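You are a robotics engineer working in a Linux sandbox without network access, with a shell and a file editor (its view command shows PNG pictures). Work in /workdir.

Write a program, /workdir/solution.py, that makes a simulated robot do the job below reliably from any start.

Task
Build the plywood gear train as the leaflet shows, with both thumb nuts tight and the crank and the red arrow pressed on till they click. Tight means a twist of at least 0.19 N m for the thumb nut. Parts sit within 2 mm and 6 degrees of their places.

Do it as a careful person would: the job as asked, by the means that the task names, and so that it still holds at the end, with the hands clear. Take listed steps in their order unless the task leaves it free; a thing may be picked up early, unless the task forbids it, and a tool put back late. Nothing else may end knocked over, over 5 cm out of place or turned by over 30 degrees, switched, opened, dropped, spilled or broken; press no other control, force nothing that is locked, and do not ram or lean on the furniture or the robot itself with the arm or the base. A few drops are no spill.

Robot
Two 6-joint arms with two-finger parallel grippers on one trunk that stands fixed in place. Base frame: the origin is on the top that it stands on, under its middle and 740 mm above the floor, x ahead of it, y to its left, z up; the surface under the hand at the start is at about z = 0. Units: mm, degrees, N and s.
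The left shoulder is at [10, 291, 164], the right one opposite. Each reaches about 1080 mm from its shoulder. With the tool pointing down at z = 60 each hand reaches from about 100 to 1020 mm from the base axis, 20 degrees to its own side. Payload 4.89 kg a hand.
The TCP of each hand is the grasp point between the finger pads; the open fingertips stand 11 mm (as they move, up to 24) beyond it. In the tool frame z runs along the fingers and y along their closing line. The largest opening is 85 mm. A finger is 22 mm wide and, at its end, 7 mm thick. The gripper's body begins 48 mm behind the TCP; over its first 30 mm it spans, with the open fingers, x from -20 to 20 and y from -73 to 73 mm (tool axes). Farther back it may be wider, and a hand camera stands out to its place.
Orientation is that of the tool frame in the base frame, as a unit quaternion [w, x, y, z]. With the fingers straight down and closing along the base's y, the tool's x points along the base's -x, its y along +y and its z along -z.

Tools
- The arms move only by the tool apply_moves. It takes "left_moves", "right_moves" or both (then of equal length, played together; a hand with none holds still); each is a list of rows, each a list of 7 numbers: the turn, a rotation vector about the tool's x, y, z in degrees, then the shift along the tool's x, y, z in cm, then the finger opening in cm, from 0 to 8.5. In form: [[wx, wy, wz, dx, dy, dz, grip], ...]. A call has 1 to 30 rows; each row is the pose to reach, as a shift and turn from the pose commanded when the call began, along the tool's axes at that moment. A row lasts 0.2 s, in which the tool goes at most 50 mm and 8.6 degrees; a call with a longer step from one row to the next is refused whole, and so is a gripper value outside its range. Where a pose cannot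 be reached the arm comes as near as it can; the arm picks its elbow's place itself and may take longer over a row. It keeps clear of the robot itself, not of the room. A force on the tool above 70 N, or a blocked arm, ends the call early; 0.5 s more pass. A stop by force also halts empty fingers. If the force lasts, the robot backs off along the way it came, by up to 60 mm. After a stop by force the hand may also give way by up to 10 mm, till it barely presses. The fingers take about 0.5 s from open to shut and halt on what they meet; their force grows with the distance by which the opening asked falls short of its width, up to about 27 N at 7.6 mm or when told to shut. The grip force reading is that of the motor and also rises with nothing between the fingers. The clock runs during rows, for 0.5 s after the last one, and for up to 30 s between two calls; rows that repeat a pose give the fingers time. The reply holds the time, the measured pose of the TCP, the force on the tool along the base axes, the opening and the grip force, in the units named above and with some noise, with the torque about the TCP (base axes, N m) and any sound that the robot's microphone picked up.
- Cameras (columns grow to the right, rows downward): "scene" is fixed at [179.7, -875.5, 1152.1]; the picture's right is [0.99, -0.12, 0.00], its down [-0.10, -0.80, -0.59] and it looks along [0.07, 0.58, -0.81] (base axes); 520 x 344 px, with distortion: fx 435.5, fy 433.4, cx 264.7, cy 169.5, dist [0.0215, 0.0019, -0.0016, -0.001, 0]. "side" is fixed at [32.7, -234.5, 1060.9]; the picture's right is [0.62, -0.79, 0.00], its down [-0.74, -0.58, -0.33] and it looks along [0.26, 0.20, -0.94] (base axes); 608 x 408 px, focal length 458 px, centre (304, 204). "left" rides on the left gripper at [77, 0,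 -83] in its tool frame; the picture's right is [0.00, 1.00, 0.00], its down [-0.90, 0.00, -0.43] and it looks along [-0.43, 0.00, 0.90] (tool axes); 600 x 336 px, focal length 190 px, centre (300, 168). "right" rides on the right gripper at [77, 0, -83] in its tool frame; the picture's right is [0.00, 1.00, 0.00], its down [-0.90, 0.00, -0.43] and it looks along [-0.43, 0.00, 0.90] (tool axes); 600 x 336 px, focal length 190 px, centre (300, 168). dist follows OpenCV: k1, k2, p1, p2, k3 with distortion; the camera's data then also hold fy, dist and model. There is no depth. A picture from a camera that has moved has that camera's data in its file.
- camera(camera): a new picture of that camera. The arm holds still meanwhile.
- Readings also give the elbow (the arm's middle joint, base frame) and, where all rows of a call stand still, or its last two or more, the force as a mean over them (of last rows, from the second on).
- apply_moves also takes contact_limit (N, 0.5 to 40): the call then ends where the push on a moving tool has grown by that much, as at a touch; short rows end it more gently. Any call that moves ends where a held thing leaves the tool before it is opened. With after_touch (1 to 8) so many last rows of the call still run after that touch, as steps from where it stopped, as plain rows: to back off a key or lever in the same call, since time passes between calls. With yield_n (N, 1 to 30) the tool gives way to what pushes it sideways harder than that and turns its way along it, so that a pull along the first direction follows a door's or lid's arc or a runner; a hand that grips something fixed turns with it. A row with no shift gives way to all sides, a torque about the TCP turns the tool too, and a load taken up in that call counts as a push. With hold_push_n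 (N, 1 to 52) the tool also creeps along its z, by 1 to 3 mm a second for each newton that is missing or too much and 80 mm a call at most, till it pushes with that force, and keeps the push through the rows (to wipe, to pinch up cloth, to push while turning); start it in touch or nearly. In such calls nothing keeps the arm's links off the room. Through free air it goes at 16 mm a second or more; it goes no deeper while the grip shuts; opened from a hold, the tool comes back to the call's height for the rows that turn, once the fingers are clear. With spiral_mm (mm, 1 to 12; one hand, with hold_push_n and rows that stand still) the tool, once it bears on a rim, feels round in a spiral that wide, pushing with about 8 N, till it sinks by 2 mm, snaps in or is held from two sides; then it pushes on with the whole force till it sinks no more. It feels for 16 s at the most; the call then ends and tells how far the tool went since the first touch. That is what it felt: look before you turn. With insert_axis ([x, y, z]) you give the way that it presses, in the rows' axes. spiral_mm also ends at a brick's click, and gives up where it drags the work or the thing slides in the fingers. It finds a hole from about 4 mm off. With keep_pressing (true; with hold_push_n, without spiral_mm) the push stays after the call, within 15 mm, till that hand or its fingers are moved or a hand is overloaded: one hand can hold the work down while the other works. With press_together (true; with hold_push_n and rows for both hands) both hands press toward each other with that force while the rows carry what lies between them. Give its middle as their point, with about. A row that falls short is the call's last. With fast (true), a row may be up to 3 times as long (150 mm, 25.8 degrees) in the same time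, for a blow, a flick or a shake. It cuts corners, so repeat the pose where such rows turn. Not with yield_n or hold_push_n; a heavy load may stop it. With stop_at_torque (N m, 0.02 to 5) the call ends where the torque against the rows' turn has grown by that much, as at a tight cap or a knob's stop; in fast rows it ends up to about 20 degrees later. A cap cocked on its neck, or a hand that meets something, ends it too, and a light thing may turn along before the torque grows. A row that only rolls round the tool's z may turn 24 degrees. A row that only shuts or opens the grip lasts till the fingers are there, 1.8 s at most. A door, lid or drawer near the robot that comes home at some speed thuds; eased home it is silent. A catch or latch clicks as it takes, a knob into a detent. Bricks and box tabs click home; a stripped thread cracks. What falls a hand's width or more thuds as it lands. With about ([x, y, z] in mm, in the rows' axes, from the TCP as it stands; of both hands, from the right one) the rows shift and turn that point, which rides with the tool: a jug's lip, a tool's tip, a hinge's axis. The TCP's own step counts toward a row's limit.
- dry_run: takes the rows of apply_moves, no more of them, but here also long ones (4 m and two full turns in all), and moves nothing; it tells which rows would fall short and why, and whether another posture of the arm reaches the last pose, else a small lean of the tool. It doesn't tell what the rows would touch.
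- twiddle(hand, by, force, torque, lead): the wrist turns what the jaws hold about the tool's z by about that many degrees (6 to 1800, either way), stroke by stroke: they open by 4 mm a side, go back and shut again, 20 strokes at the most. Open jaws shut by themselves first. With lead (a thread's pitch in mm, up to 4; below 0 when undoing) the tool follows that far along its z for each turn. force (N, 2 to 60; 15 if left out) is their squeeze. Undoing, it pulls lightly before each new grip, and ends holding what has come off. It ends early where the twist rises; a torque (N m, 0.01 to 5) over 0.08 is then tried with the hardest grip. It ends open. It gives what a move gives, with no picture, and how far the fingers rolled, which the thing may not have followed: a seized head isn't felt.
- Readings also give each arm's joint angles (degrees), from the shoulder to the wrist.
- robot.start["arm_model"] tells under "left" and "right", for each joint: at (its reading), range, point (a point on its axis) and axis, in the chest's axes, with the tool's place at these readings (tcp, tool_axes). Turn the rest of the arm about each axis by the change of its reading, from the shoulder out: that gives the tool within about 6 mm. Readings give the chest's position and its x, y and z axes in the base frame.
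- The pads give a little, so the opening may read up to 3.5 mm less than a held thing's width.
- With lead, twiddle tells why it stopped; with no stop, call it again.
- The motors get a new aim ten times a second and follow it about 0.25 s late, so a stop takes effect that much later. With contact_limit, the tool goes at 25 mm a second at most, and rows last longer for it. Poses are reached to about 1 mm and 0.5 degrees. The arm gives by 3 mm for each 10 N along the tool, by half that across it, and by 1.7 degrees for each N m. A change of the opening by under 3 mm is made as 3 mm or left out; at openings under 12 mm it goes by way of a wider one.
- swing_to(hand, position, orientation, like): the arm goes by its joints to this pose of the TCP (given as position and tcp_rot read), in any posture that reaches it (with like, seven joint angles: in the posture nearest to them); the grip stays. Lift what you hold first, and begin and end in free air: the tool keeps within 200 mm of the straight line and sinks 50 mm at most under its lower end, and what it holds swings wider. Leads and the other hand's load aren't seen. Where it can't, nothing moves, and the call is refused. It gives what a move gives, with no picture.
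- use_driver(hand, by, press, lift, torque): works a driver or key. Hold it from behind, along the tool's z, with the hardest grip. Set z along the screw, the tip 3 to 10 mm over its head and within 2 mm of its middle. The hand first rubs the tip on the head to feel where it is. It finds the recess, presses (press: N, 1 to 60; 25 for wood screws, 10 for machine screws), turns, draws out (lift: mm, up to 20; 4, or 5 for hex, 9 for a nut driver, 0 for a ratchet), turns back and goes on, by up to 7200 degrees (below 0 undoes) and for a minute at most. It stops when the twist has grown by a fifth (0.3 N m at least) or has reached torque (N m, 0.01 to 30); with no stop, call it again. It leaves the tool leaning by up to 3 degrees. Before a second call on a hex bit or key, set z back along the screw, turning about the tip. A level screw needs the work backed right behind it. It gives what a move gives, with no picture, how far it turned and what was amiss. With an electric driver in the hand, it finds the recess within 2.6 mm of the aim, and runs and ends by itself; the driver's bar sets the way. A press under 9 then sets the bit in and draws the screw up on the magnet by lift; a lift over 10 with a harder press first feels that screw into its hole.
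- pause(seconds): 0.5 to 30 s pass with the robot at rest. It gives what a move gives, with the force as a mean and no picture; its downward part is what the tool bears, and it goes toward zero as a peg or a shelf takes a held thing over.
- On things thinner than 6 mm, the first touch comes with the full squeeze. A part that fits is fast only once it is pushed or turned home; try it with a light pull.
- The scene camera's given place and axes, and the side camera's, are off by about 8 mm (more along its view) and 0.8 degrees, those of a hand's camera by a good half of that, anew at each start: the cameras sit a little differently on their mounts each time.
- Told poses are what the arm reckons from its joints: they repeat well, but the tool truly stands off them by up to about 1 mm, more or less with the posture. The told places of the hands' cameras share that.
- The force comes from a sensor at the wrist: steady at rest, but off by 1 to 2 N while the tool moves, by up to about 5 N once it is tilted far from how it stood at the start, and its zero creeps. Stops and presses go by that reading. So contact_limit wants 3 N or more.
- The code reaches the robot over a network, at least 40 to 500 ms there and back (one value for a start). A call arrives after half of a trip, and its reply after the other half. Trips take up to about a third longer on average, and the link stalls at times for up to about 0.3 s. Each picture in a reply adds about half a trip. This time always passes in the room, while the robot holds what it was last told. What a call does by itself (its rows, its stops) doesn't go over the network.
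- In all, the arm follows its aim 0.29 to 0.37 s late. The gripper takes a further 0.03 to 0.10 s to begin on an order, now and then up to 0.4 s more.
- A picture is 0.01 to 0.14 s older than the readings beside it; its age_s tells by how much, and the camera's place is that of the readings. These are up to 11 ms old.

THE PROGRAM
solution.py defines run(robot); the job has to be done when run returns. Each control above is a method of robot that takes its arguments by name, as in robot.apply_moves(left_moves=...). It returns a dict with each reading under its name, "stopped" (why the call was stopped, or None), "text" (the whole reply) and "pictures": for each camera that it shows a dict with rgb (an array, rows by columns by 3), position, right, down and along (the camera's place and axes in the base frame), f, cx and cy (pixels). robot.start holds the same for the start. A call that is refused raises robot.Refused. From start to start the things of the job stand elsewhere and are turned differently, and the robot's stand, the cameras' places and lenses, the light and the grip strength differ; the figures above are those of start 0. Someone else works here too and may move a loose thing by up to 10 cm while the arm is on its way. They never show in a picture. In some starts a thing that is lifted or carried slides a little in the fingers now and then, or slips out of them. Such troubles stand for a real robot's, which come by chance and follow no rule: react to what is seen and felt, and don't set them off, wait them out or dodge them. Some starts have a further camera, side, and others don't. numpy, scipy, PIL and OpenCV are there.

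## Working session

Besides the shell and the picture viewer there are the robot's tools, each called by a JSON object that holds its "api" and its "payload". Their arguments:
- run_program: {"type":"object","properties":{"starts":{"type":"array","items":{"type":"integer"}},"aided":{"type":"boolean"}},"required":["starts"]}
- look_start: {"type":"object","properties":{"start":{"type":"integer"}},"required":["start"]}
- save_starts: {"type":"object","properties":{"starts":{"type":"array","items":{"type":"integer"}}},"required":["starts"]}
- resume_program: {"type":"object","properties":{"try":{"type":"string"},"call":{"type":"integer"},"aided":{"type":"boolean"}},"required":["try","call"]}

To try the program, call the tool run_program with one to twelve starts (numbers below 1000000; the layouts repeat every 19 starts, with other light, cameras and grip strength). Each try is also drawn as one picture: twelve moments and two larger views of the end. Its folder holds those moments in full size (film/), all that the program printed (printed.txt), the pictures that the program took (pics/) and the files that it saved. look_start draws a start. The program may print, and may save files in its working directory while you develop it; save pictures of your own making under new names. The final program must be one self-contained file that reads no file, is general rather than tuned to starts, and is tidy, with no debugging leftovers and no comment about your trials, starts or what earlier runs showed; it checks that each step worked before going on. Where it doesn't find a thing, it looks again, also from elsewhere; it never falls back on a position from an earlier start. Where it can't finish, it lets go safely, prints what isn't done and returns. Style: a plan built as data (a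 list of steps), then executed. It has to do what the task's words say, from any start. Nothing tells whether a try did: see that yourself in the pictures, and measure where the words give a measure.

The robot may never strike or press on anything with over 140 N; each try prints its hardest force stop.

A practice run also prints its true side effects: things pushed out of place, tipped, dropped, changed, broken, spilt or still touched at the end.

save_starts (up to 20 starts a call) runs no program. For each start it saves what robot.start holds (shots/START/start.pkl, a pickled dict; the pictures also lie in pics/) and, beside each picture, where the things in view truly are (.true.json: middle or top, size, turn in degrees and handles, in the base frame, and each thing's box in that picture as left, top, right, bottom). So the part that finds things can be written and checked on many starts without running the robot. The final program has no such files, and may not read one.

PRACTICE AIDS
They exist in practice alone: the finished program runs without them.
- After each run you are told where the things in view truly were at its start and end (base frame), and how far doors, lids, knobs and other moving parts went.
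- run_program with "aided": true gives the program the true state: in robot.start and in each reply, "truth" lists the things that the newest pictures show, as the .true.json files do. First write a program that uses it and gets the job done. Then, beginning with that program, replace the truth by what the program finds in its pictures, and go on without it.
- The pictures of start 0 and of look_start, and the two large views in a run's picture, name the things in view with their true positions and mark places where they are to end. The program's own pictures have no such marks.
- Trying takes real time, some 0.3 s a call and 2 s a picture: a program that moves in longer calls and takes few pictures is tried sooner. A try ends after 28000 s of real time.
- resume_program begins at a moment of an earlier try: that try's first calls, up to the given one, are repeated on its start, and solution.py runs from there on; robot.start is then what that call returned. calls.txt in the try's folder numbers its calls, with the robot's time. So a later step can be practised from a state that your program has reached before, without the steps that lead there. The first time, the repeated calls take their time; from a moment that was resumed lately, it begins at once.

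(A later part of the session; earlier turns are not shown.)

View /workdir/v/a.png

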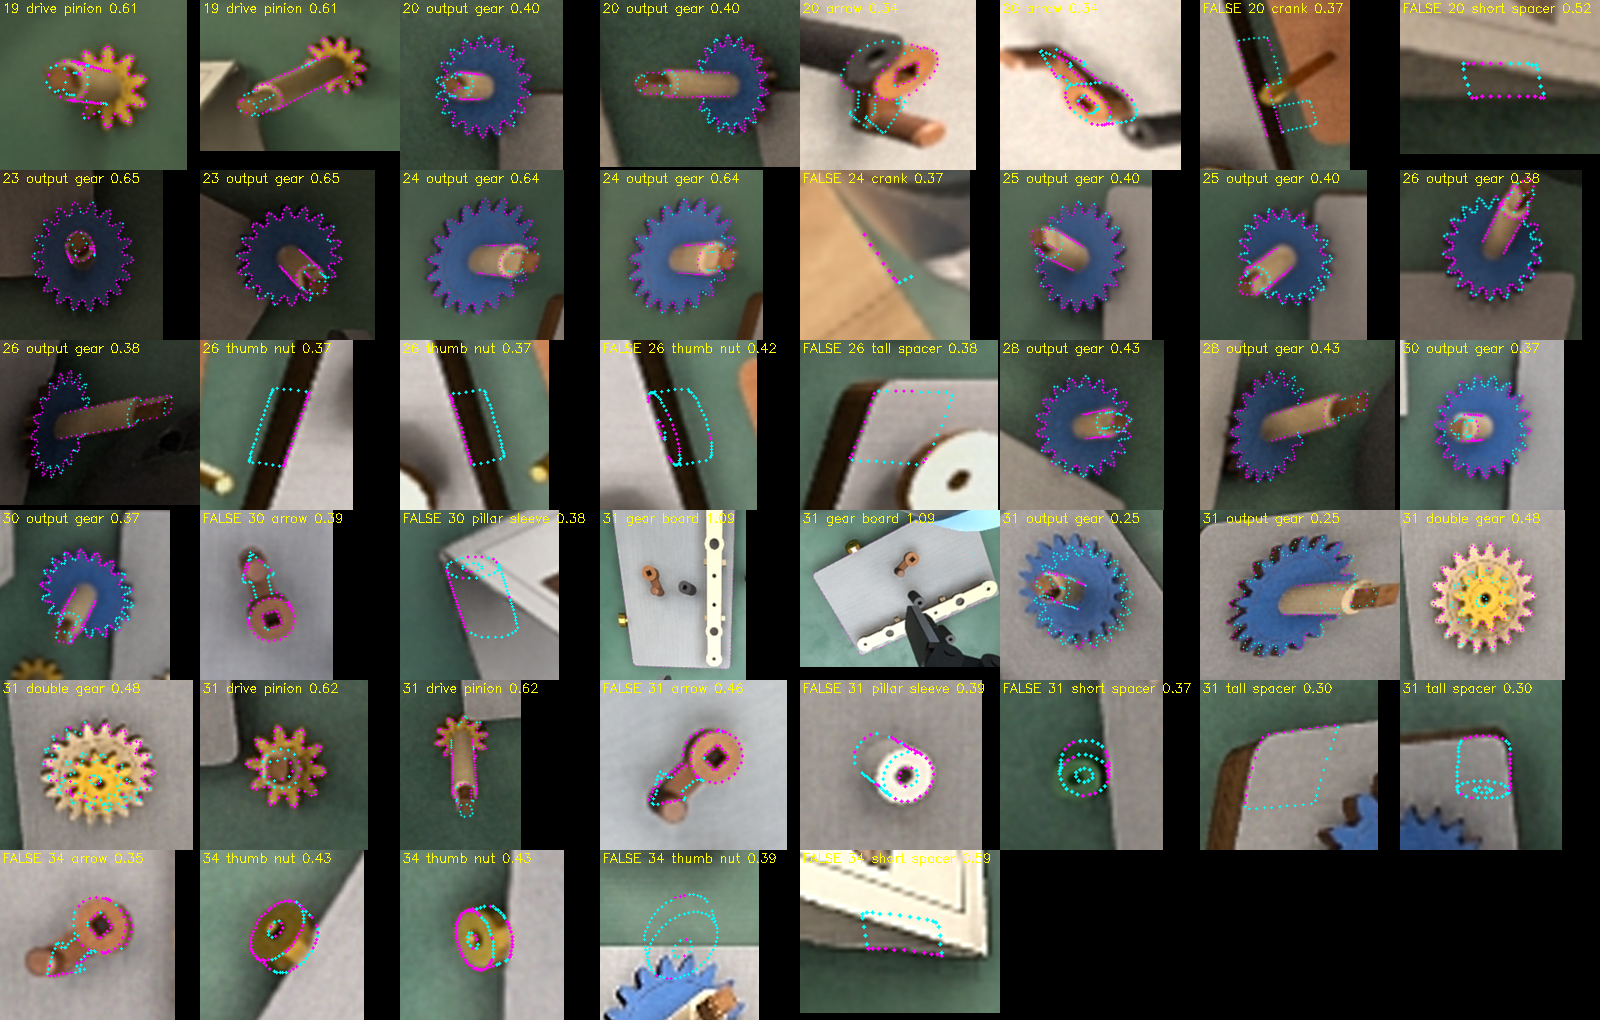

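```bash
cd /workdir && ls -la . src dev && wc -l src/*.py && cat src/a_geometry.py src/b_shapes.py
```

```text
.:
total 84
drwxr-xr-x  9 agent agent  4096 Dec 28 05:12 .
drwxr-xr-x 22 root  root   4096 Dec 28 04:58 ..
drwxr-xr-x  2 agent agent  4096 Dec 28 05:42 dev
drwxr-xr-x  2 agent agent  4096 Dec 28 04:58 pics
drwxr-xr-x 33 agent agent  4096 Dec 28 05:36 runs
drwxr-xr-x 21 agent agent  4096 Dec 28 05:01 shots
-rw-r--r--  1 agent agent 45183 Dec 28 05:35 solution.py
drwxr-xr-x  2 agent agent  4096 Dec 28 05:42 src
drwxr-xr-x  3 agent agent  4096 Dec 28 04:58 start0
drwxr-xr-x  2 agent agent  4096 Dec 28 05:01 v

dev:
total 1940
drwxr-xr-x 2 agent agent    4096 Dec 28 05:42 .
drwxr-xr-x 9 agent agent    4096 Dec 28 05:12 ..
-rw-r--r-- 1 agent agent     365 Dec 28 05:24 build.py
-rw-r--r-- 1 agent agent     542 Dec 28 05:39 c1.py
-rw-r--r-- 1 agent agent     744 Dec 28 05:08 c2.py
-rw-r--r-- 1 agent agent    2096 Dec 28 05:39 c3.py
-rw-r--r-- 1 agent agent    1533 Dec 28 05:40 c4.py
-rw-r--r-- 1 agent agent     658 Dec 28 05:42 c5.py
-rw-r--r-- 1 agent agent    2184 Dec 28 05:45 c6.py
-rw-r--r-- 1 agent agent 1822674 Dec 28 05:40 colours.pkl
-rw-r--r-- 1 agent agent     704 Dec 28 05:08 crops.py
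-rw-r--r-- 1 agent agent    1030 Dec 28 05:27 d1.py
-rw-r--r-- 1 agent agent    3187 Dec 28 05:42 data.py
-rw-r--r-- 1 agent agent    2380 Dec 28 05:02 ex_base.py
-rw-r--r-- 1 agent agent     494 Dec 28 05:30 f1.py
-rw-r--r-- 1 agent agent    1418 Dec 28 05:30 fake.py
-rw-r--r-- 1 agent agent    1116 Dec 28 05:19 k1.py
-rw-r--r-- 1 agent agent     801 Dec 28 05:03 leaf.py
-rw-r--r-- 1 agent agent    2381 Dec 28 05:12 m1.py
-rw-r--r-- 1 agent agent    1840 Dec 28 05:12 m2.py
-rw-r--r-- 1 agent agent    4674 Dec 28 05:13 m3.py
-rw-r--r-- 1 agent agent    1113 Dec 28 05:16 m4.py
-rw-r--r-- 1 agent agent     820 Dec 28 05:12 mounts.pkl
-rw-r--r-- 1 agent agent   35272 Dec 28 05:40 poses.pkl
-rw-r--r-- 1 agent agent    1011 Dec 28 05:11 r1.py
-rw-r--r-- 1 agent agent    5528 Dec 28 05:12 shape0.py
-rw-r--r-- 1 agent agent    2415 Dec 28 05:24 t1.py
-rw-r--r-- 1 agent agent    4517 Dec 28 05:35 t2.py
-rw-r--r-- 1 agent agent     735 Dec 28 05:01 truths.py
-rw-r--r-- 1 agent agent     281 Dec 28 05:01 up.py

src:
total 76
drwxr-xr-x 2 agent agent  4096 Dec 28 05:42 .
drwxr-xr-x 9 agent agent  4096 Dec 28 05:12 ..
-rw-r--r-- 1 agent agent  4400 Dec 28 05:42 a_geometry.py
-rw-r--r-- 1 agent agent 15216 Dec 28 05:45 b_shapes.py
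-rw-r--r-- 1 agent agent  8577 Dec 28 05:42 c_arm.py
-rw-r--r-- 1 agent agent 11202 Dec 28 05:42 d_vision.py
-rw-r--r-- 1 agent agent  9067 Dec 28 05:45 d_vision2.py
-rw-r--r-- 1 agent agent  6400 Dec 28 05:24 e_rig.py
  152 src/a_geometry.py
  324 src/b_shapes.py
  163 src/c_arm.py
  213 src/d_vision.py
  162 src/d_vision2.py
  140 src/e_rig.py
 1154 total
import functools
import itertools
import math
from dataclasses import dataclass

import cv2
import numpy as np
from scipy.spatial.transform import Rotation

# ----------------------------------------------------------------------------
# Geometry. Lengths are in mm, angles in degrees, poses are 4 x 4 matrices.
# ----------------------------------------------------------------------------

X, Y, Z = np.eye(3)


def unit(v):
    v = np.asarray(v, float)
    return v / (np.linalg.norm(v, axis=-1, keepdims=True) + 1e-12)


def norm(v):
    return float(np.linalg.norm(v))


def wrap(angle, period=360.0):
    return (angle + period / 2) % period - period / 2


def heading(v):
    return math.degrees(math.atan2(v[1], v[0]))


def toward(angle):
    return np.array([math.cos(math.radians(angle)), math.sin(math.radians(angle)), 0.0])


def between(a, b):
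    return math.degrees(math.acos(np.clip(unit(a) @ unit(b), -1, 1)))


def shift(*offset):
    pose = np.eye(4)
    pose[:3, 3] = np.ravel(offset)
    return pose


def turn(vector):
    """The pose turned by a rotation vector."""
    pose = np.eye(4)
    pose[:3, :3] = cv2.Rodrigues(np.radians(np.asarray(vector, float)))[0]
    return pose


def turn_of(pose):
    return Rotation.from_matrix(pose[:3, :3]).as_rotvec(degrees=True)


def about(point, vector):
    return shift(point) @ turn(vector) @ shift(-np.asarray(point))


def nudge(six):
    """A pose from three shifts and a rotation vector."""
    pose = turn(six[3:])
    pose[:3, 3] = six[:3]
    return pose


def flat(x, y, z, yaw):
    return nudge([x, y, z, 0, 0, yaw])


def frame(x, y, z, origin):
    pose = np.eye(4)
    pose[:3] = np.column_stack([x, y, z, origin])
    return pose


def inverse(pose):
    back = np.eye(4)
    back[:3, :3] = pose[:3, :3].T
    back[:3, 3] = -pose[:3, :3].T @ pose[:3, 3]
    return back


def apply(pose, points):
    return np.asarray(points, float) @ pose[:3, :3].T + pose[:3, 3]


def yaw_of(pose):
    return heading(pose[:3, 0])


def tilt_of(pose):
    return between(pose[:3, 2], Z)


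def aligning(a, b):
    """The rotation vector of the shortest turn from direction a to direction b."""
    axis = np.cross(a, b)
    if norm(axis) < 1e-6:
        axis = np.cross(a, X if abs(a[0]) < 0.9 else Y)
    return unit(axis) * between(a, b)


@dataclass
class Solid:
    """A box, or a cylinder along z, given by its middle pose and its half sizes."""
    pose: np.ndarray
    half: np.ndarray
    round: bool = False

    def moved(self, pose):
        return Solid(pose @ self.pose, self.half, self.round)

    def distance(self, points):
        q = np.abs((points - self.pose[:3, 3]) @ self.pose[:3, :3])
        if self.round:
            q = np.stack([np.hypot(q[..., 0], q[..., 1]) - self.half[0], q[..., 2] - self.half[2]], -1)
        else:
            q = q - self.half
        return np.linalg.norm(np.maximum(q, 0), axis=-1) + np.minimum(q.max(-1), 0)

    def corners(self, grow):
        """Points whose hull is the solid, grown a little, in its own frame."""
        ring = [toward(a)[:2] for a in range(0, 360, 30)] if self.round else itertools.product((-1, 1), repeat=2)
        return np.array([(x, y, z) for x, y in ring for z in (-1, 1)]) * (self.half + grow)

    def hides(self, eye, points, grow):
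        """Which points lie behind this solid, seen from the eye."""
        origin = (eye - self.pose[:3, 3]) @ self.pose[:3, :3]
        ray = (points - eye) @ self.pose[:3, :3] + 1e-9
        half = self.half + grow
        a, b = (-half - origin) / ray, (half - origin) / ray
        enter, leave = np.minimum(a, b).max(1), np.maximum(a, b).min(1)
        if self.round:
            square = (ray[:, :2] ** 2).sum(1)
            middle = -(ray[:, :2] @ origin[:2]) / square
            chord = middle ** 2 - (origin[:2] @ origin[:2] - half[0] ** 2) / square
            reach = np.where(chord > 0, np.sqrt(np.abs(chord)), -1.0)
            enter, leave = np.maximum(enter, middle - reach), np.minimum(leave, middle + reach)
        return (enter < leave) & (enter < 1) & (leave > 0)


def box(x0, x1, y0, y1, z0, z1):
    low, high = np.array([x0, y0, z0], float), np.array([x1, y1, z1], float)
    return Solid(shift((low + high) / 2), np.abs(high - low) / 2)


def cylinder(radius, z0, z1, x=0.0, y=0.0):
    return Solid(shift(x, y, (z0 + z1) / 2), np.array([radius, radius, (z1 - z0) / 2], float), True)


# ----------------------------------------------------------------------------
# The kit. A part's frame lies on its underside, on its axis; the base's x runs
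# away from the end that its white arrow points to.
# ----------------------------------------------------------------------------

PLATE_TOP = 20.0
WASHER_TOP = 21.8
BRIDGE_SEAT = 56.0
NUT_SEAT = 62.0
SHOULDER = 79.8
SQUARE_TOP = 90.8
BOARD_TOP = 16.0
CRADLE_TOP = 25.0
AXLES = (-63.9, -21.3, 21.3, 63.9)
AXLE_TOPS = (46.0, 62.0, 62.0, 58.5)
POSTS = (-111.9, 111.9)
POST_TOP = 74.0
PAINTS = {      # log(red / green) and log(blue / green) of a pale and a deep shade, and the spread round them
    "red": ((0.62, -0.1), (1.3, -0.2), 0.22), "blue": ((-0.3, 0.3), (-0.6, 0.6), 0.2),
    "yellow": ((0.08, -0.7), (0.27, -1.3), 0.22), "brass": ((-0.03, -0.47), (0.22, -1.1), 0.23),
    "green": ((-0.38, -0.33), (-0.55, -0.5), 0.12), "brown": ((0.28, -0.25), (0.42, -0.48), 0.11),
    "wood": ((0.01, -0.15), (0.16, -0.32), 0.1), "black": ((-0.04, -0.02), (0.03, 0), 0.15),
    "white": ((0, 0), (0.05, -0.08), 0.1), "grey": ((0, 0), (0.01, -0.01), 0.09),
    "paper": ((0.02, -0.04), (0.2, -0.3), 0.14), "mat": ((-0.18, -0.08), (-0.31, -0.14), 0.09),
}


def circle(radius, x=0.0, y=0.0, corners=24):
    angle = np.arange(corners) * 2 * np.pi / corners
    return np.column_stack([x + radius * np.cos(angle), y + radius * np.sin(angle)])


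def oblong(hx, hy, corner=0.0):
    return np.array([(sx * (hx - corner), sy * (hy - corner)) + corner * toward(start + a)[:2]
                     for sx, sy, start in ((1, 1, 0), (-1, 1, 90), (-1, -1, 180), (1, -1, 270))
                     for a in ((0, 30, 60, 90) if corner else (0,))])


def cog(teeth, flank, phase):
    """A wheel's outline; the flank lists (radius, half width) from a tooth's root to its tip."""
    tooth = [(r, -w) for r, w in flank] + flank[::-1]
    return np.array([r * toward(phase + k * 360 / teeth + math.degrees(math.asin(w / r)))[:2]
                     for k in range(teeth) for r, w in tooth])


SMALL_WHEEL = cog(10, [(11.4, 2.2), (15.0, 2.2), (17.5, 0.65)], 0)
BIG_WHEEL = cog(18, [(23.3, 2.65), (27.0, 2.15), (29.45, 0.68)], 10)


def cosines(eyes, points, normals):
    """How squarely each eye looks at each point's face."""
    squares = (eyes ** 2).sum(1)[:, None] - 2 * eyes @ points.T + (points ** 2).sum(1)
    return (eyes @ normals.T - (points * normals).sum(1)) / np.sqrt(squares + 1e-6)


class Shape:
    """What a camera can see of a thing: sharp edges, round walls, painted spots, and its bulk."""

    def __init__(self, spacing=2.0):
        self.spacing = spacing
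        self.edges = np.zeros((0, 13))
        self.walls = np.zeros((0, 5))
        self.spots = {}
        self.solids = []

    def line(self, a, b, face, other):
        """An edge, seen where one of the two faces that meet at it is."""
        a, b = np.asarray(a, float), np.asarray(b, float)
        count = max(1, round(norm(b - a) / self.spacing))
        rows = [np.r_[a + (b - a) * (k + 0.5) / count, unit(b - a), face, other, norm(b - a) / count]
                for k in range(count)]
        self.edges = np.vstack([self.edges, rows])

    def rim(self, outline, z, face=Z, walled=False, closed=True):
        corners = np.column_stack([outline, np.full(len(outline), z)])
        for a, b in zip(corners, np.roll(corners, -1, 0) if closed else corners[1:]):
            self.line(a, b, face, np.cross(unit(b - a), Z) if walled else face)

    def wall(self, radius, z0, z1, x=0.0, y=0.0):
        """A round wall, whose outline depends on the eye."""
        count = max(2, round((z1 - z0) / self.spacing))
        rows = [(x, y, z0 + (z1 - z0) * (k + 0.5) / count, radius, (z1 - z0) / count) for k in range(count)]
        self.walls = np.vstack([self.walls, rows])

    def paint(self, colour, points, normals, area):
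        rows = np.column_stack([points, np.broadcast_to(normals, np.shape(points)),
                                np.full(len(points), area / len(points))])
        self.spots[colour] = np.vstack([self.spots.get(colour, np.zeros((0, 7))), rows])

    def paint_ring(self, colour, inner, outer, z, face=Z, y=0.0):
        k = np.arange(24)
        radius = np.sqrt(inner ** 2 + (outer ** 2 - inner ** 2) * (k + 0.5) / len(k))
        points = np.column_stack([radius * np.cos(2.4 * k), y + radius * np.sin(2.4 * k), np.full(len(k), z)])
        self.paint(colour, points, face, np.pi * (outer ** 2 - inner ** 2))

    def paint_wall(self, colour, radius, z0, z1, y=0.0):
        k = np.arange(24)
        normals = np.column_stack([np.cos(2.4 * k), np.sin(2.4 * k), np.zeros(len(k))])
        points = normals * radius + np.outer(z0 + (z1 - z0) * (k + 0.5) / len(k), Z) + y * Y
        self.paint(colour, points, normals, 2 * np.pi * radius * (z1 - z0))

    def paint_patch(self, colour, xs, ys, z, face=Z):
        points = [(x, y, z) for x in np.linspace(*xs) for y in np.linspace(*ys)]
        self.paint(colour, np.array(points), face, (xs[1] - xs[0]) * (ys[1] - ys[0]))

    def drum(self, colour, radius, height, hole, chamfer=0.0):
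        self.wall(radius, chamfer, height - chamfer)
        self.paint_wall(colour, radius, 0, height)
        self.solids.append(cylinder(radius, 0, height))
        for z, face in ((0, -Z), (height, Z)):
            self.rim(circle(radius), z - chamfer * face[2], face, walled=True)
            self.rim(hole, z, face)
            self.paint_ring(colour, norm(hole[0]), radius, z, face)

    def wheel(self, colour, outline, z0, covered=3.5):
        radii = np.hypot(*outline.T)
        self.solids.append(cylinder(radii.max(), z0, z0 + 6))
        for z, face, inner in ((z0, -Z, 3.5), (z0 + 6, Z, covered)):
            self.rim(outline, z, face)
            self.paint_ring(colour, inner, radii.min() + 1.5, z, face)

    def shaft(self, shoulder):
        top = shoulder + 11
        self.wall(7, 6, shoulder - 1.4)
        self.paint_wall("wood", 7, 6, shoulder)
        self.rim(circle(7, corners=16), shoulder - 1.4, walled=True)
        self.rim(circle(3.2, corners=10), 0, -Z)
        self.rim(oblong(3.1, 3.95), top)
        for sx, sy in itertools.product((-1, 1), repeat=2):
            self.line((4 * sx, 3.95 * sy, shoulder), (4 * sx, 3.95 * sy, top - 1), sx * X, sy * Y)
        self.solids += [cylinder(7, 6, shoulder - 1), box(-4, 4, -4, 4, shoulder - 1, top - 0.5)]

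    def outline(self, eyes, step=1):
        """For each eye in the shape's frame: edge points, their directions and their seen lengths."""
        edges = self.edges[::step]
        points, along = (np.broadcast_to(edges[:, k:k + 3], (len(eyes), len(edges), 3)) for k in (0, 3))
        facing = np.maximum(*(cosines(eyes, edges[:, :3], edges[:, k:k + 3]) for k in (6, 9)))
        parts = [(points, along, (facing > 0.12) * edges[:, 12] * step)]
        offset = eyes[:, None, :2] - self.walls[:, :2]
        radius, far = self.walls[:, 3], np.linalg.norm(offset, axis=2) + 1e-6
        for side in (-1, 1):
            angle = np.arctan2(offset[..., 1], offset[..., 0]) + side * np.arccos(np.minimum(1, radius / far))
            points = self.walls[:, :3] + radius[:, None] * np.stack([np.cos(angle), np.sin(angle), 0 * angle], 2)
            parts.append((points, np.broadcast_to(Z, points.shape), (far > 2 * radius) * self.walls[:, 4]))
        return [np.concatenate(column, 1) for column in zip(*parts)]

    def hull(self):
        """Points on the outside of the bulk."""
        points = []
        for solid in self.solids:
            hx, hy, hz = solid.half
            ring = circle(hx, corners=16) if solid.round else [
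                (x, y) for x in np.linspace(-hx, hx, 2 + int(hx / 6)) for y in (-hy, hy)]
            levels = np.linspace(-hz, hz, 2 + int(hz / 8))
            points.append(apply(solid.pose, [(x, y, z) for x, y in ring for z in levels]))
        return np.vstack(points)


def ring_shape(colour, radius, height, chamfer=0.0):
    shape = Shape()
    shape.drum(colour, radius, height, circle(3.55, corners=10), chamfer)
    return shape


def shaft_gear_shape(colour, outline, shoulder):
    shape = Shape(2.5)
    shape.wheel(colour, outline, 0, covered=7.5)
    shape.shaft(shoulder)
    return shape


def double_gear_shape():
    shape = Shape(3.0)
    shape.wheel("wood", BIG_WHEEL, 0, covered=17)
    shape.wheel("yellow", SMALL_WHEEL, 9)
    shape.spots["yellow"] = shape.spots["yellow"][shape.spots["yellow"][:, 5] > 0]
    shape.rim(circle(3.1, corners=10), 0, -Z)
    shape.rim(circle(3.1, corners=10), 15)
    return shape


def pointer_shape(colour, outline):
    """A hub with a square hole and a flat arm that points along -y."""
    shape = Shape()
    shape.drum(colour, 11, 12, oblong(4, 4))
    shape.edges = shape.edges[(shape.edges[:, 2] > 0) | (shape.edges[:, 1] > outline[0][1] + 0.5)]
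    for z, face in ((0, -Z), (6, Z)):
        shape.rim(np.array(outline, float), z, face, walled=True, closed=False)
        shape.paint_patch(colour, (-3, 3, 2), (-27, -12, 5), z, face)
    return shape


def arrow_shape():
    shape = pointer_shape("red", [(-4, -10.2), (-4, -20), (-8, -20), (0, -33.2), (8, -20), (4, -20), (4, -10.2)])
    shape.solids += [box(-4, 4, -29, -10, 0, 6), box(-7, 7, -23, -20, 0, 6), box(-1, 1, -33, -29, 0, 6)]
    return shape


def crank_shape():
    shape = pointer_shape("brown", [(-6, -9.2), (-6, -24.6), (-7, -28), (-5, -33), (0, -35),
                                    (5, -33), (7, -28), (6, -24.6), (6, -9.2)])
    shape.wall(6, 6, 21, y=-28)
    shape.rim(circle(6, y=-28, corners=14), 21, walled=True)
    shape.paint_ring("brown", 0, 6, 22, y=-28)
    shape.paint_wall("brown", 6, 6, 22, y=-28)
    shape.solids += [box(-6, 6, -34, -10, 0, 6), cylinder(6, 6, 21.5, y=-28)]
    return shape


def bridge_shape():
    shape = Shape(3.5)
    bosses = (POSTS[0], AXLES[0], AXLES[3], POSTS[1])
    side = [POSTS[0] * X + 14 * toward(a) for a in np.linspace(180, 308, 9)]
    for x in bosses[1:3]:
        side += [x * X + 14 * toward(a) for a in np.linspace(232, 308, 6)]
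    side += [POSTS[1] * X + 14 * toward(a) for a in np.linspace(232, 360, 9)[:-1]]
    outline = np.vstack([side, -np.array(side)])[:, :2]
    for z, face in ((0, -Z), (6, Z)):
        shape.rim(outline, z, face)
        shape.paint_patch("wood", (-120, 120, 17), (-9, 9, 2), z, face)
        for x in AXLES + POSTS:
            shape.rim(circle(7.3 if x in bosses[1:3] else 3.2, x, corners=10), z, face)
    shape.solids += [box(-126, 126, -11, 11, 0, 6)] + [cylinder(14, 0, 6, x) for x in bosses]
    return shape


def base_shape():
    shape = Shape(4.0)
    shape.rim(oblong(133, 45, 8), PLATE_TOP)
    shape.solids.append(box(-133, 133, -45, 45, 0, PLATE_TOP))
    shape.paint_patch("brown", (-126, 126, 12), (-24, 38, 4), PLATE_TOP)
    shape.paint_patch("white", (-78, -46, 5), (-36, -34, 2), PLATE_TOP)
    shape.spacing = 2.5
    shape.rim(np.array([(-85.3, -35), (-71.3, -41.5), (-71.3, -37.5), (-43.8, -37.5),
                        (-43.8, -32.5), (-71.3, -32.5), (-71.3, -28.5)]), PLATE_TOP)
    for x in AXLES:
        shape.rim(circle(6.95, x, corners=16), WASHER_TOP)
    shape.spacing = 4.0
    for x, top in zip(AXLES + POSTS, AXLE_TOPS + (POST_TOP, POST_TOP)):
        shape.wall(2.9, WASHER_TOP + 2, top - 2, x)
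        shape.solids.append(cylinder(3, PLATE_TOP, top, x))
    return shape


def board_shape(hx, hy, cradle=False):
    shape = Shape(8.0)
    shape.rim(oblong(hx, hy, 6), BOARD_TOP)
    shape.paint_patch("grey", (8 - hx, hx - 8, 8), (8 - hy, hy - 8, 6), BOARD_TOP)
    shape.solids.append(box(-hx, hx, -hy, hy, 0, BOARD_TOP))
    if cradle:
        shape.solids += [box(x - 4, x + 4, 45, 79, BOARD_TOP, CRADLE_TOP + 4) for x in (-39, 39)]
    return shape


def leaflet_shape():
    """The sheet leans back along y from its lower edge, on a stand."""
    shape = Shape(10.0)
    lean = shift(0, 0, 5) @ turn([60.2, 0, 0])
    corners = apply(lean, [(-210, 0, 0), (210, 0, 0), (210, 297, 0), (-210, 297, 0)])
    for a, b in zip(corners, np.roll(corners, -1, 0)):
        shape.line(a, b, lean[:3, 2], lean[:3, 2])
    spots = [(x, y, 0) for x in np.linspace(-200, 200, 12) for y in (8, 30, 100)]
    shape.paint("paper", apply(lean, spots), Z, 400 * 50)
    around = [(x, -10, 0) for x in np.linspace(-200, 200, 12)]
    around += [(x, y, 0) for x in (-250, -235, -220, 220, 235, 250) for y in (5, 15)]
    shape.paint("mat", np.array(around), Z, 400 * 50)
    shape.solids += [box(-210, 210, 0, 297, -4, 0).moved(lean), box(-150, 150, 70, 193, 0, 130)]
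    return shape


@dataclass(eq=False)
class Kind:
    """A kind of thing: its shape, its symmetry and where the fingers take it."""
    name: str
    shape: Shape
    period: float = 360.0       # it looks the same after this turn about z; 0 if it is round
    reversible: bool = False    # it is the same upside down
    width: float = 0.0          # across the grip
    zone: tuple = (0.0, 0.0)    # the heights at which the pads may bear
    closings: tuple = tuple(range(0, 360, 15))
    yaws: tuple = ()            # of a thing that only ever stands upright, from and to

    def __post_init__(self):
        self.hull = self.shape.hull()
        self.height = self.hull[:, 2].max()
        self.middle = (self.hull.min(0) + self.hull.max(0)) / 2
        self.radius = np.linalg.norm(self.hull - self.middle, axis=1).max()
        self.colour = next(colour for colour in PAINTS if colour in self.shape.spots)
        spots = self.shape.spots[self.colour]
        self.patch = spots[:, :3]
        self.patch_height = np.average(spots[:, 2], weights=spots[:, 6] * (0.3 + spots[:, 5]).clip(0))
        self.patch_size = 0.55 * math.sqrt(spots[:, 6] @ (0.15 + 0.85 * spots[:, 5]).clip(0))


@dataclass(eq=False)
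class Thing:
    """A thing on the table."""
    kind: Kind
    pose: np.ndarray

    @property
    def middle(self):
        return apply(self.pose, self.kind.middle)

    def solids(self):
        return [solid.moved(self.pose) for solid in self.kind.shape.solids]


BASE = Kind("base", base_shape(), yaws=(0, 360))
LEAFLET = Kind("leaflet", leaflet_shape(), yaws=(-115, -65))
GEAR_BOARD = Kind("gear board", board_shape(125, 90), 180, yaws=(0, 180))
BRIDGE_BOARD = Kind("bridge board", board_shape(135, 90, cradle=True), 180, yaws=(0, 180))
SHORT_SPACER = Kind("short spacer", ring_shape("green", 10, 9), 0, True, 20, (0, 9))
TALL_SPACER = Kind("tall spacer", ring_shape("white", 10, 18), 0, True, 20, (0, 18))
SLEEVE = Kind("pillar sleeve", ring_shape("black", 9, 36), 0, True, 18, (0, 36))
NUT = Kind("thumb nut", ring_shape("brass", 12.7, 12, chamfer=0.9), 0, True, 25.5, (1, 11))
PINION = Kind("drive pinion", shaft_gear_shape("yellow", SMALL_WHEEL, 58), 180, False, 14, (8, 56))
OUTPUT_GEAR = Kind("output gear", shaft_gear_shape("blue", BIG_WHEEL, 40), 180, False, 14, (8, 38))
DOUBLE_GEAR = Kind("double gear", double_gear_shape(), 180, False, 33.7, (9, 15), tuple(range(18, 360, 36)))
BRIDGE = Kind("bridge plate", bridge_shape(), 180, True, 22.2, (0, 6), (90, 270))
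CRANK = Kind("crank", crank_shape(), 360, False, 22, (0, 12), (0, 180, 20, 160, 200, 340))
ARROW = Kind("arrow", arrow_shape(), 360, False, 22, (0, 12), (0, 180, 20, 160, 200, 340))
```

```bash
cd /workdir && cat src/c_arm.py src/e_rig.py
```

```text
# ----------------------------------------------------------------------------
# The arms: their kinematics and their bulk.
# ----------------------------------------------------------------------------

UPPER_ARM, FOREARM, ARM_OFFSET, WRIST_LINK, TOOL_LENGTH = 425.0, 392.0, 134.0, 100.0, 242.0
CAMERA_MOUNT = frame(Y, (-0.9026, 0, -0.4305), (-0.4305, 0, 0.9026), (77, 0, -83))
OPEN = 85.0


def tip_reach(opening):
    """How far the fingertips stand beyond the TCP; they swing on a link as they shut."""
    return math.sqrt(57.5 ** 2 - (opening / 2 - 5.7) ** 2) - 33.35


def pointing_down(position, camera_side, lean=0.0):
    """A tool pose with its camera toward that heading; a positive lean puts the fingers under it."""
    return shift(position) @ turn(camera_side * Z) @ turn((180 - lean) * Y) @ turn(180 * Z)


def finger_solids(opening):
    tip, y = tip_reach(opening), opening / 2
    solids = [box(-20, 20, -40, 40, -110, -48)]
    for s in (-1, 1):
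        solids += [box(-11, 11, s * y, s * (y + 9), tip - 44, tip),
                   box(-18, 18, s * (y - 1), s * (y + 32), tip - 90, tip - 40)]
    return solids


def hand_balls(opening):
    """Balls (x, y, z, radius) in the tool's frame that cover the gripper and its camera."""
    tip, y = tip_reach(opening), opening / 2
    balls = [(x, s * (y + out), tip - back, 0) for s in (-1, 1) for x in (-11, -4, 4, 11)
             for back, out in ((0, 0), (0, 7), (6, 0), (9, 8.5), (18, 0), (18, 9), (28, 9))]
    for s in (-1, 1):
        balls += [(x, s * (y + out), tip - 50, 13) for x in (-8, 8) for out in (8, 24)]
        balls += [(0, s * (y + 20), tip - 72, 25), (0, s * 52, -78, 27), (0, s * 16, -68, 25)]
    balls += [(0, 0, -115, 50), (0, 0, -160, 46), (-42, 0, -104, 34), (80, 0, -101, 30), (55, 0, -122, 22)]
    return np.array(balls, float)


def placed(poses, balls):
    """The balls in each of the poses."""
    centres = np.einsum("nij,kj->nki", poses[:, :3, :3], balls[:, :3]) + poses[:, None, :3, 3]
    return np.concatenate([centres, np.broadcast_to(balls[:, 3:], centres.shape[:2] + (1,))], 2)


def ball_gaps(a, b):
    """For each pose, the least gap between two sets of balls."""
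    apart = np.linalg.norm(a[:, :, None, :3] - b[:, None, :, :3], axis=3)
    return (apart - a[:, :, None, 3] - b[:, None, :, 3]).min((1, 2))


def solid_gaps(balls, solids):
    """For each pose, the least gap between its balls and the table or the solids."""
    gaps = (balls[..., 2] - balls[..., 3]).min(1)
    low = (balls[..., :3] - balls[..., 3:]).min((0, 1)) - 20
    high = (balls[..., :3] + balls[..., 3:]).max((0, 1)) + 20
    for solid in solids:
        extent = np.abs(solid.pose[:3, :3]) @ solid.half
        if (solid.pose[:3, 3] + extent > low).all() and (solid.pose[:3, 3] - extent < high).all():
            gaps = np.minimum(gaps, (solid.distance(balls[..., :3]) - balls[..., 3]).min(1))
    return gaps


class Arm:
    """One arm. The sums are those of the right arm; the left one is its mirror image."""

    def __init__(self, name, start):
        model = start["arm_model"][name]
        self.name = name
        self.side = 1 if name == "left" else -1
        self.mirror = np.array([1.0, -self.side, 1.0])
        self.root = np.array(model["point"][0]) + start["chest position"]
        self.limits = np.delete(np.array(model["range"]), 2, 0) + (3, -3)
        self.home = pointing_down((300, self.root[1] + 60 * self.side, 250), 180 + 25 * self.side)
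        self.mount = CAMERA_MOUNT
        self.cast = np.zeros(2)
        self.load, self.hold = None, np.eye(4)
        self.read(start)
        self.grip = min(OPEN, self.opening)

    def read(self, reply):
        w, x, y, z = reply[self.name + "_tcp_rot"]
        self.pose = shift(reply[self.name + "_position"])
        self.pose[:3, :3] = Rotation.from_quat([x, y, z, w]).as_matrix()
        self.opening = reply[self.name + "_width"]
        self.squeeze = reply[self.name + "_finger_force"]
        self.force = np.array(reply[self.name + "_force"])

    def _plane(self, wrists):
        """The arm's swing, and the directions along and across its plane."""
        away = (wrists - self.root) * self.mirror
        far = np.maximum(np.hypot(away[:, 0], away[:, 1]), ARM_OFFSET)
        swing = np.arctan2(away[:, 1], away[:, 0]) - np.arcsin(ARM_OFFSET / far)
        ahead = np.column_stack([np.cos(swing), np.sin(swing), 0 * swing])
        return swing, ahead, np.cross(Z, ahead)

    def wrist_coordinates(self, poses):
        """The wrist's place, its link's slope and its last two joints, for each tool pose."""
        wrists = poses[:, :3, 3] - TOOL_LENGTH * poses[:, :3, 2]
        _, ahead, across = self._plane(wrists)
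        x, z = poses[:, :3, 0] * self.mirror, poses[:, :3, 2] * self.mirror
        link = unit(np.cross(z, across))
        angles = [np.arctan2((link * ahead).sum(1), link[:, 2]), np.arccos((z * across).sum(1).clip(-1, 1)),
                  np.arctan2((np.cross(x, link) * z).sum(1), -(link * x).sum(1))]
        return np.column_stack([wrists, *np.degrees(angles)])

    def poses_at(self, coordinates):
        _, ahead, across = self._plane(coordinates[:, :3])
        slope, bend, roll = np.radians(coordinates[:, 3:]).T[..., None]
        link = ahead * np.sin(slope) + Z * np.cos(slope)
        z = across * np.cos(bend) + np.cross(across, link) * np.sin(bend)
        x = -link * np.cos(roll) - np.cross(z, link) * np.sin(roll)
        x, z = x * self.mirror, z * self.mirror
        poses = np.tile(np.eye(4), (len(x), 1, 1))
        poses[:, :3] = np.stack([x, np.cross(z, x), z, coordinates[:, :3] + TOOL_LENGTH * z], 2)
        return poses

    def posture(self, poses):
        """Joint angles, whether they can be had, and balls that cover the links, for each pose."""
        coordinates = self.wrist_coordinates(poses)
        swing, ahead, across = self._plane(coordinates[:, :3])
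        slope = np.radians(coordinates[:, 3:4])
        link = ahead * np.sin(slope) + Z * np.cos(slope)
        wrist = (coordinates[:, :3] - self.root) * self.mirror
        end = wrist - WRIST_LINK * link - ARM_OFFSET * across
        out, up = (end * ahead).sum(1), end[:, 2]
        cosine = (out ** 2 + up ** 2 - UPPER_ARM ** 2 - FOREARM ** 2) / (2 * UPPER_ARM * FOREARM)
        bend = np.arccos(cosine.clip(-1, 1))
        lift = np.arctan2(out, up) - np.arctan2(FOREARM * np.sin(bend), UPPER_ARM + FOREARM * np.cos(bend))
        joints = np.column_stack([np.degrees([swing, lift, bend, lift + bend - slope[:, 0] + np.pi / 2]).T,
                                  coordinates[:, 4:]])
        possible = ((joints >= self.limits[:, 0]) & (joints <= self.limits[:, 1])).all(1)
        possible &= (np.abs(joints[:, 2] - 89) < 69) & (np.abs(joints[:, 4] - 90) < 38) & (out > 30)
        elbow = UPPER_ARM * (ahead * np.sin(lift)[:, None] + Z * np.cos(lift)[:, None])
        z = poses[:, :3, 2] * self.mirror
        balls = [(0 * end - Z * down, radius) for down, radius in ((150, 78), (105, 68), (55, 63), (0, 63))]
        balls += [(across * y, 63) for y in (50, 100, 150)]
        balls += [(across * 138 + elbow * k, 53) for k in np.linspace(0.14, 1, 8)]
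        balls += [(elbow + across * y, 60) for y in (80, 20)]
        balls += [(elbow + (end - elbow) * k + across * 7, 42) for k in np.linspace(0.15, 1, 8)]
        balls += [(end + across * y, 44) for y in (-10, 65, 130)]
        balls += [(wrist - link * 50, 42), (wrist, 46), (wrist - z * 20, 44), (wrist + z * 45, 42)]
        return joints, possible, np.stack([np.column_stack([centre * self.mirror + self.root,
                                                            np.full(len(end), radius)])
                                           for centre, radius in balls], 1)

    def balls(self):
        """The whole arm as it stands."""
        pose = self.pose[None]
        return np.concatenate([self.posture(pose)[2], placed(pose, hand_balls(self.opening)[::-1][:27])], 1)

    def reaches(self, poses, opening, other, solids):
        """Which poses the arm can take while its links keep clear of itself, the other arm and the solids."""
        _, possible, links = self.posture(poses)
        hand = hand_balls(opening)
        hand = placed(poses, np.vstack([hand[hand[:, 3] > 15], (0, 0, 0, opening / 3 - 10)]))
        return (possible & (ball_gaps(hand, links[:, :25]) > 30)
                & (ball_gaps(links[:, 26:], links[:, :13]) > 30)
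                & (ball_gaps(np.concatenate([links[:, 9:], hand], 1), other) > 25)
                & (solid_gaps(links[:, 15:], solids) > 15))


# ----------------------------------------------------------------------------
# Moving the arms among the known things.
# ----------------------------------------------------------------------------

CRUISE = 125.0      # on longer ways, all of the hand and its load stays above this
MAST = [box(-110, 75, -48, 48, 0, 110), box(-300, 25, -25, 25, 100, 1000)]


class Trouble(Exception):
    """Something did not go as planned."""


def straight(start, goal, step=4.0):
    """Poses on the straight way from one pose to another, without the first."""
    way, twist = goal[:3, 3] - start[:3, 3], turn_of(inverse(start) @ goal)
    count = max(1, math.ceil(max(norm(way) / step, norm(twist) / 2.5)))
    return np.array([shift(way * k / count) @ start @ turn(twist * k / count) for k in range(1, count + 1)])


def spaced(start, poses, stride):
    """As few of the poses as make rows of at most that stride."""
    rows, last, previous = [], start, None
    for pose in poses:
        step = inverse(last) @ pose
        if previous is not None and (norm(step[:3, 3]) > stride or norm(turn_of(step)) > 8.2):
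            rows.append(previous)
            last = previous
        previous = pose
    return rows + [previous]


class Rig:
    """The robot, and what is known of the table."""

    def __init__(self, robot):
        self.robot = robot
        self.arms = [Arm(name, robot.start) for name in ("left", "right")]
        self.things = []
        self.walls = []

    def other(self, arm):
        return self.arms[arm is self.arms[0]]

    def solids(self, *but):
        return MAST + self.walls + [solid for thing in self.things if thing not in but for solid in thing.solids()]

    def call(self, control, **arguments):
        try:
            reply = getattr(self.robot, control)(**arguments)
        except self.robot.Refused as refusal:
            raise Trouble(f"the robot refused a move: {refusal}")
        for arm in self.arms:
            arm.read(reply)
        return reply

    def play(self, arm, poses, **options):
        """One row for each pose. Returns the reply of the last call made."""
        for first in range(0, len(poses), 30):
            steps = inverse(arm.pose) @ np.array(poses[first:first + 30])
            rows = [[*map(float, turn_of(step)), *map(float, step[:3, 3] / 10), arm.grip / 10] for step in steps]
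            reply = self.call("apply_moves", **{arm.name + "_moves": rows}, **options)
            if reply["stopped"]:
                break
        return reply

    def follow(self, arm, poses, stride=44.0):
        reply = self.play(arm, spaced(arm.pose, poses, stride))
        miss = inverse(arm.pose) @ poses[-1]
        if reply["stopped"] or norm(miss[:3, 3]) > 8 or norm(turn_of(miss)) > 3:
            raise Trouble(f"the {arm.name} hand did not arrive ({reply['stopped'] or 'out of reach'})")

    def glide(self, arm, goal, stride=25.0):
        self.follow(arm, straight(arm.pose, goal), stride)

    def feel(self, arm, goal, limit, stride=4.0):
        """Goes straight toward the goal. Returns whether it met something on the way."""
        return bool(self.play(arm, straight(arm.pose, goal, stride), contact_limit=limit)["stopped"])

    def set_grip(self, arm, opening):
        arm.grip = float(np.clip(opening, 0, OPEN))
        self.play(arm, [arm.pose])

    def gaps(self, arm, poses, opening, solids, load=None):
        """For each pose, the room around the hand and its load; below zero where the arm can't take it."""
        balls = hand_balls(opening)
        if load is not None:
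            balls = np.vstack([balls, np.column_stack([load, np.zeros(len(load))])])
        gaps = solid_gaps(placed(poses, balls), solids)
        return np.where(arm.reaches(poses, opening, self.other(arm).balls(), solids), gaps, -1000.0)

    def routes(self, arm, goal, load):
        """Ways to the goal, the shortest first: straight, then up, over and down at growing heights."""
        ends = np.array([arm.pose, goal])
        start, end = arm.wrist_coordinates(ends)
        hanging = np.vstack([hand_balls(arm.opening)[:56, :3]] + ([] if load is None else [load]))
        lowest = min(apply(pose, hanging)[:, 2].min() for pose in ends)
        cruise = CRUISE + TOOL_LENGTH + np.linalg.norm(hanging, axis=1)[hanging[:, 2] > 0].max()
        if lowest > CRUISE or norm(goal[:2, 3] - arm.pose[:2, 3]) < 90:
            yield self.sweep(arm, [start, end], False)
        for rise, curved in itertools.product((0, 60, 130, 210), (False, True)):
            height = max(start[2], end[2], cruise) + rise
            above = [np.r_[place[:2], height, place[3:]] for place in (start, end)]
            yield self.sweep(arm, [start, *above, end], curved)

    @staticmethod
    def sweep(arm, corners, curved):
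        """Tool poses along wrist coordinates; a curved way keeps its distance from the arm's foot."""
        way = []
        for a, b in zip(corners, corners[1:]):
            share = np.linspace(0, 1, 2 + int(norm(b[:3] - a[:3]) / 11 + np.abs(b[3:] - a[3:]).sum() / 2))[1:, None]
            leg = a + (b - a) * share
            if curved:
                p, q = (complex(*(place[:2] - arm.root[:2])) for place in (a, b))
                arc = p * (q / p) ** share[:, 0]
                leg[:, :2] = arm.root[:2] + np.column_stack([arc.real, arc.imag])
            way.append(leg)
        return arm.poses_at(np.vstack(way))

    def route(self, arm, goal):
        """A clear way to the goal, or None."""
        load = None if arm.load is None else apply(arm.hold, arm.load.kind.hull)
        solids = self.solids(arm.load)
        here, there = self.gaps(arm, np.array([arm.pose, goal]), arm.opening, solids, load)
        if there < 0:
            return None
        for way in self.routes(arm, goal, load):
            gaps = self.gaps(arm, way, arm.opening, solids, load)
            gone, left = (np.linalg.norm(way[:, :3, 3] - pose[:3, 3], axis=1) for pose in (arm.pose, goal))
            needed = np.minimum(15, np.minimum(np.where(gone < 130, here, 15), np.where(left < 130, there, 15)) - 1)
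            if (gaps >= needed).all() and gaps[-1] >= 0:
                return way
        return None

    def travel(self, arm, goal):
        way = self.route(arm, goal)
        if way is None:
            raise Trouble(f"there is no clear way for the {arm.name} hand")
        self.follow(arm, way)
```

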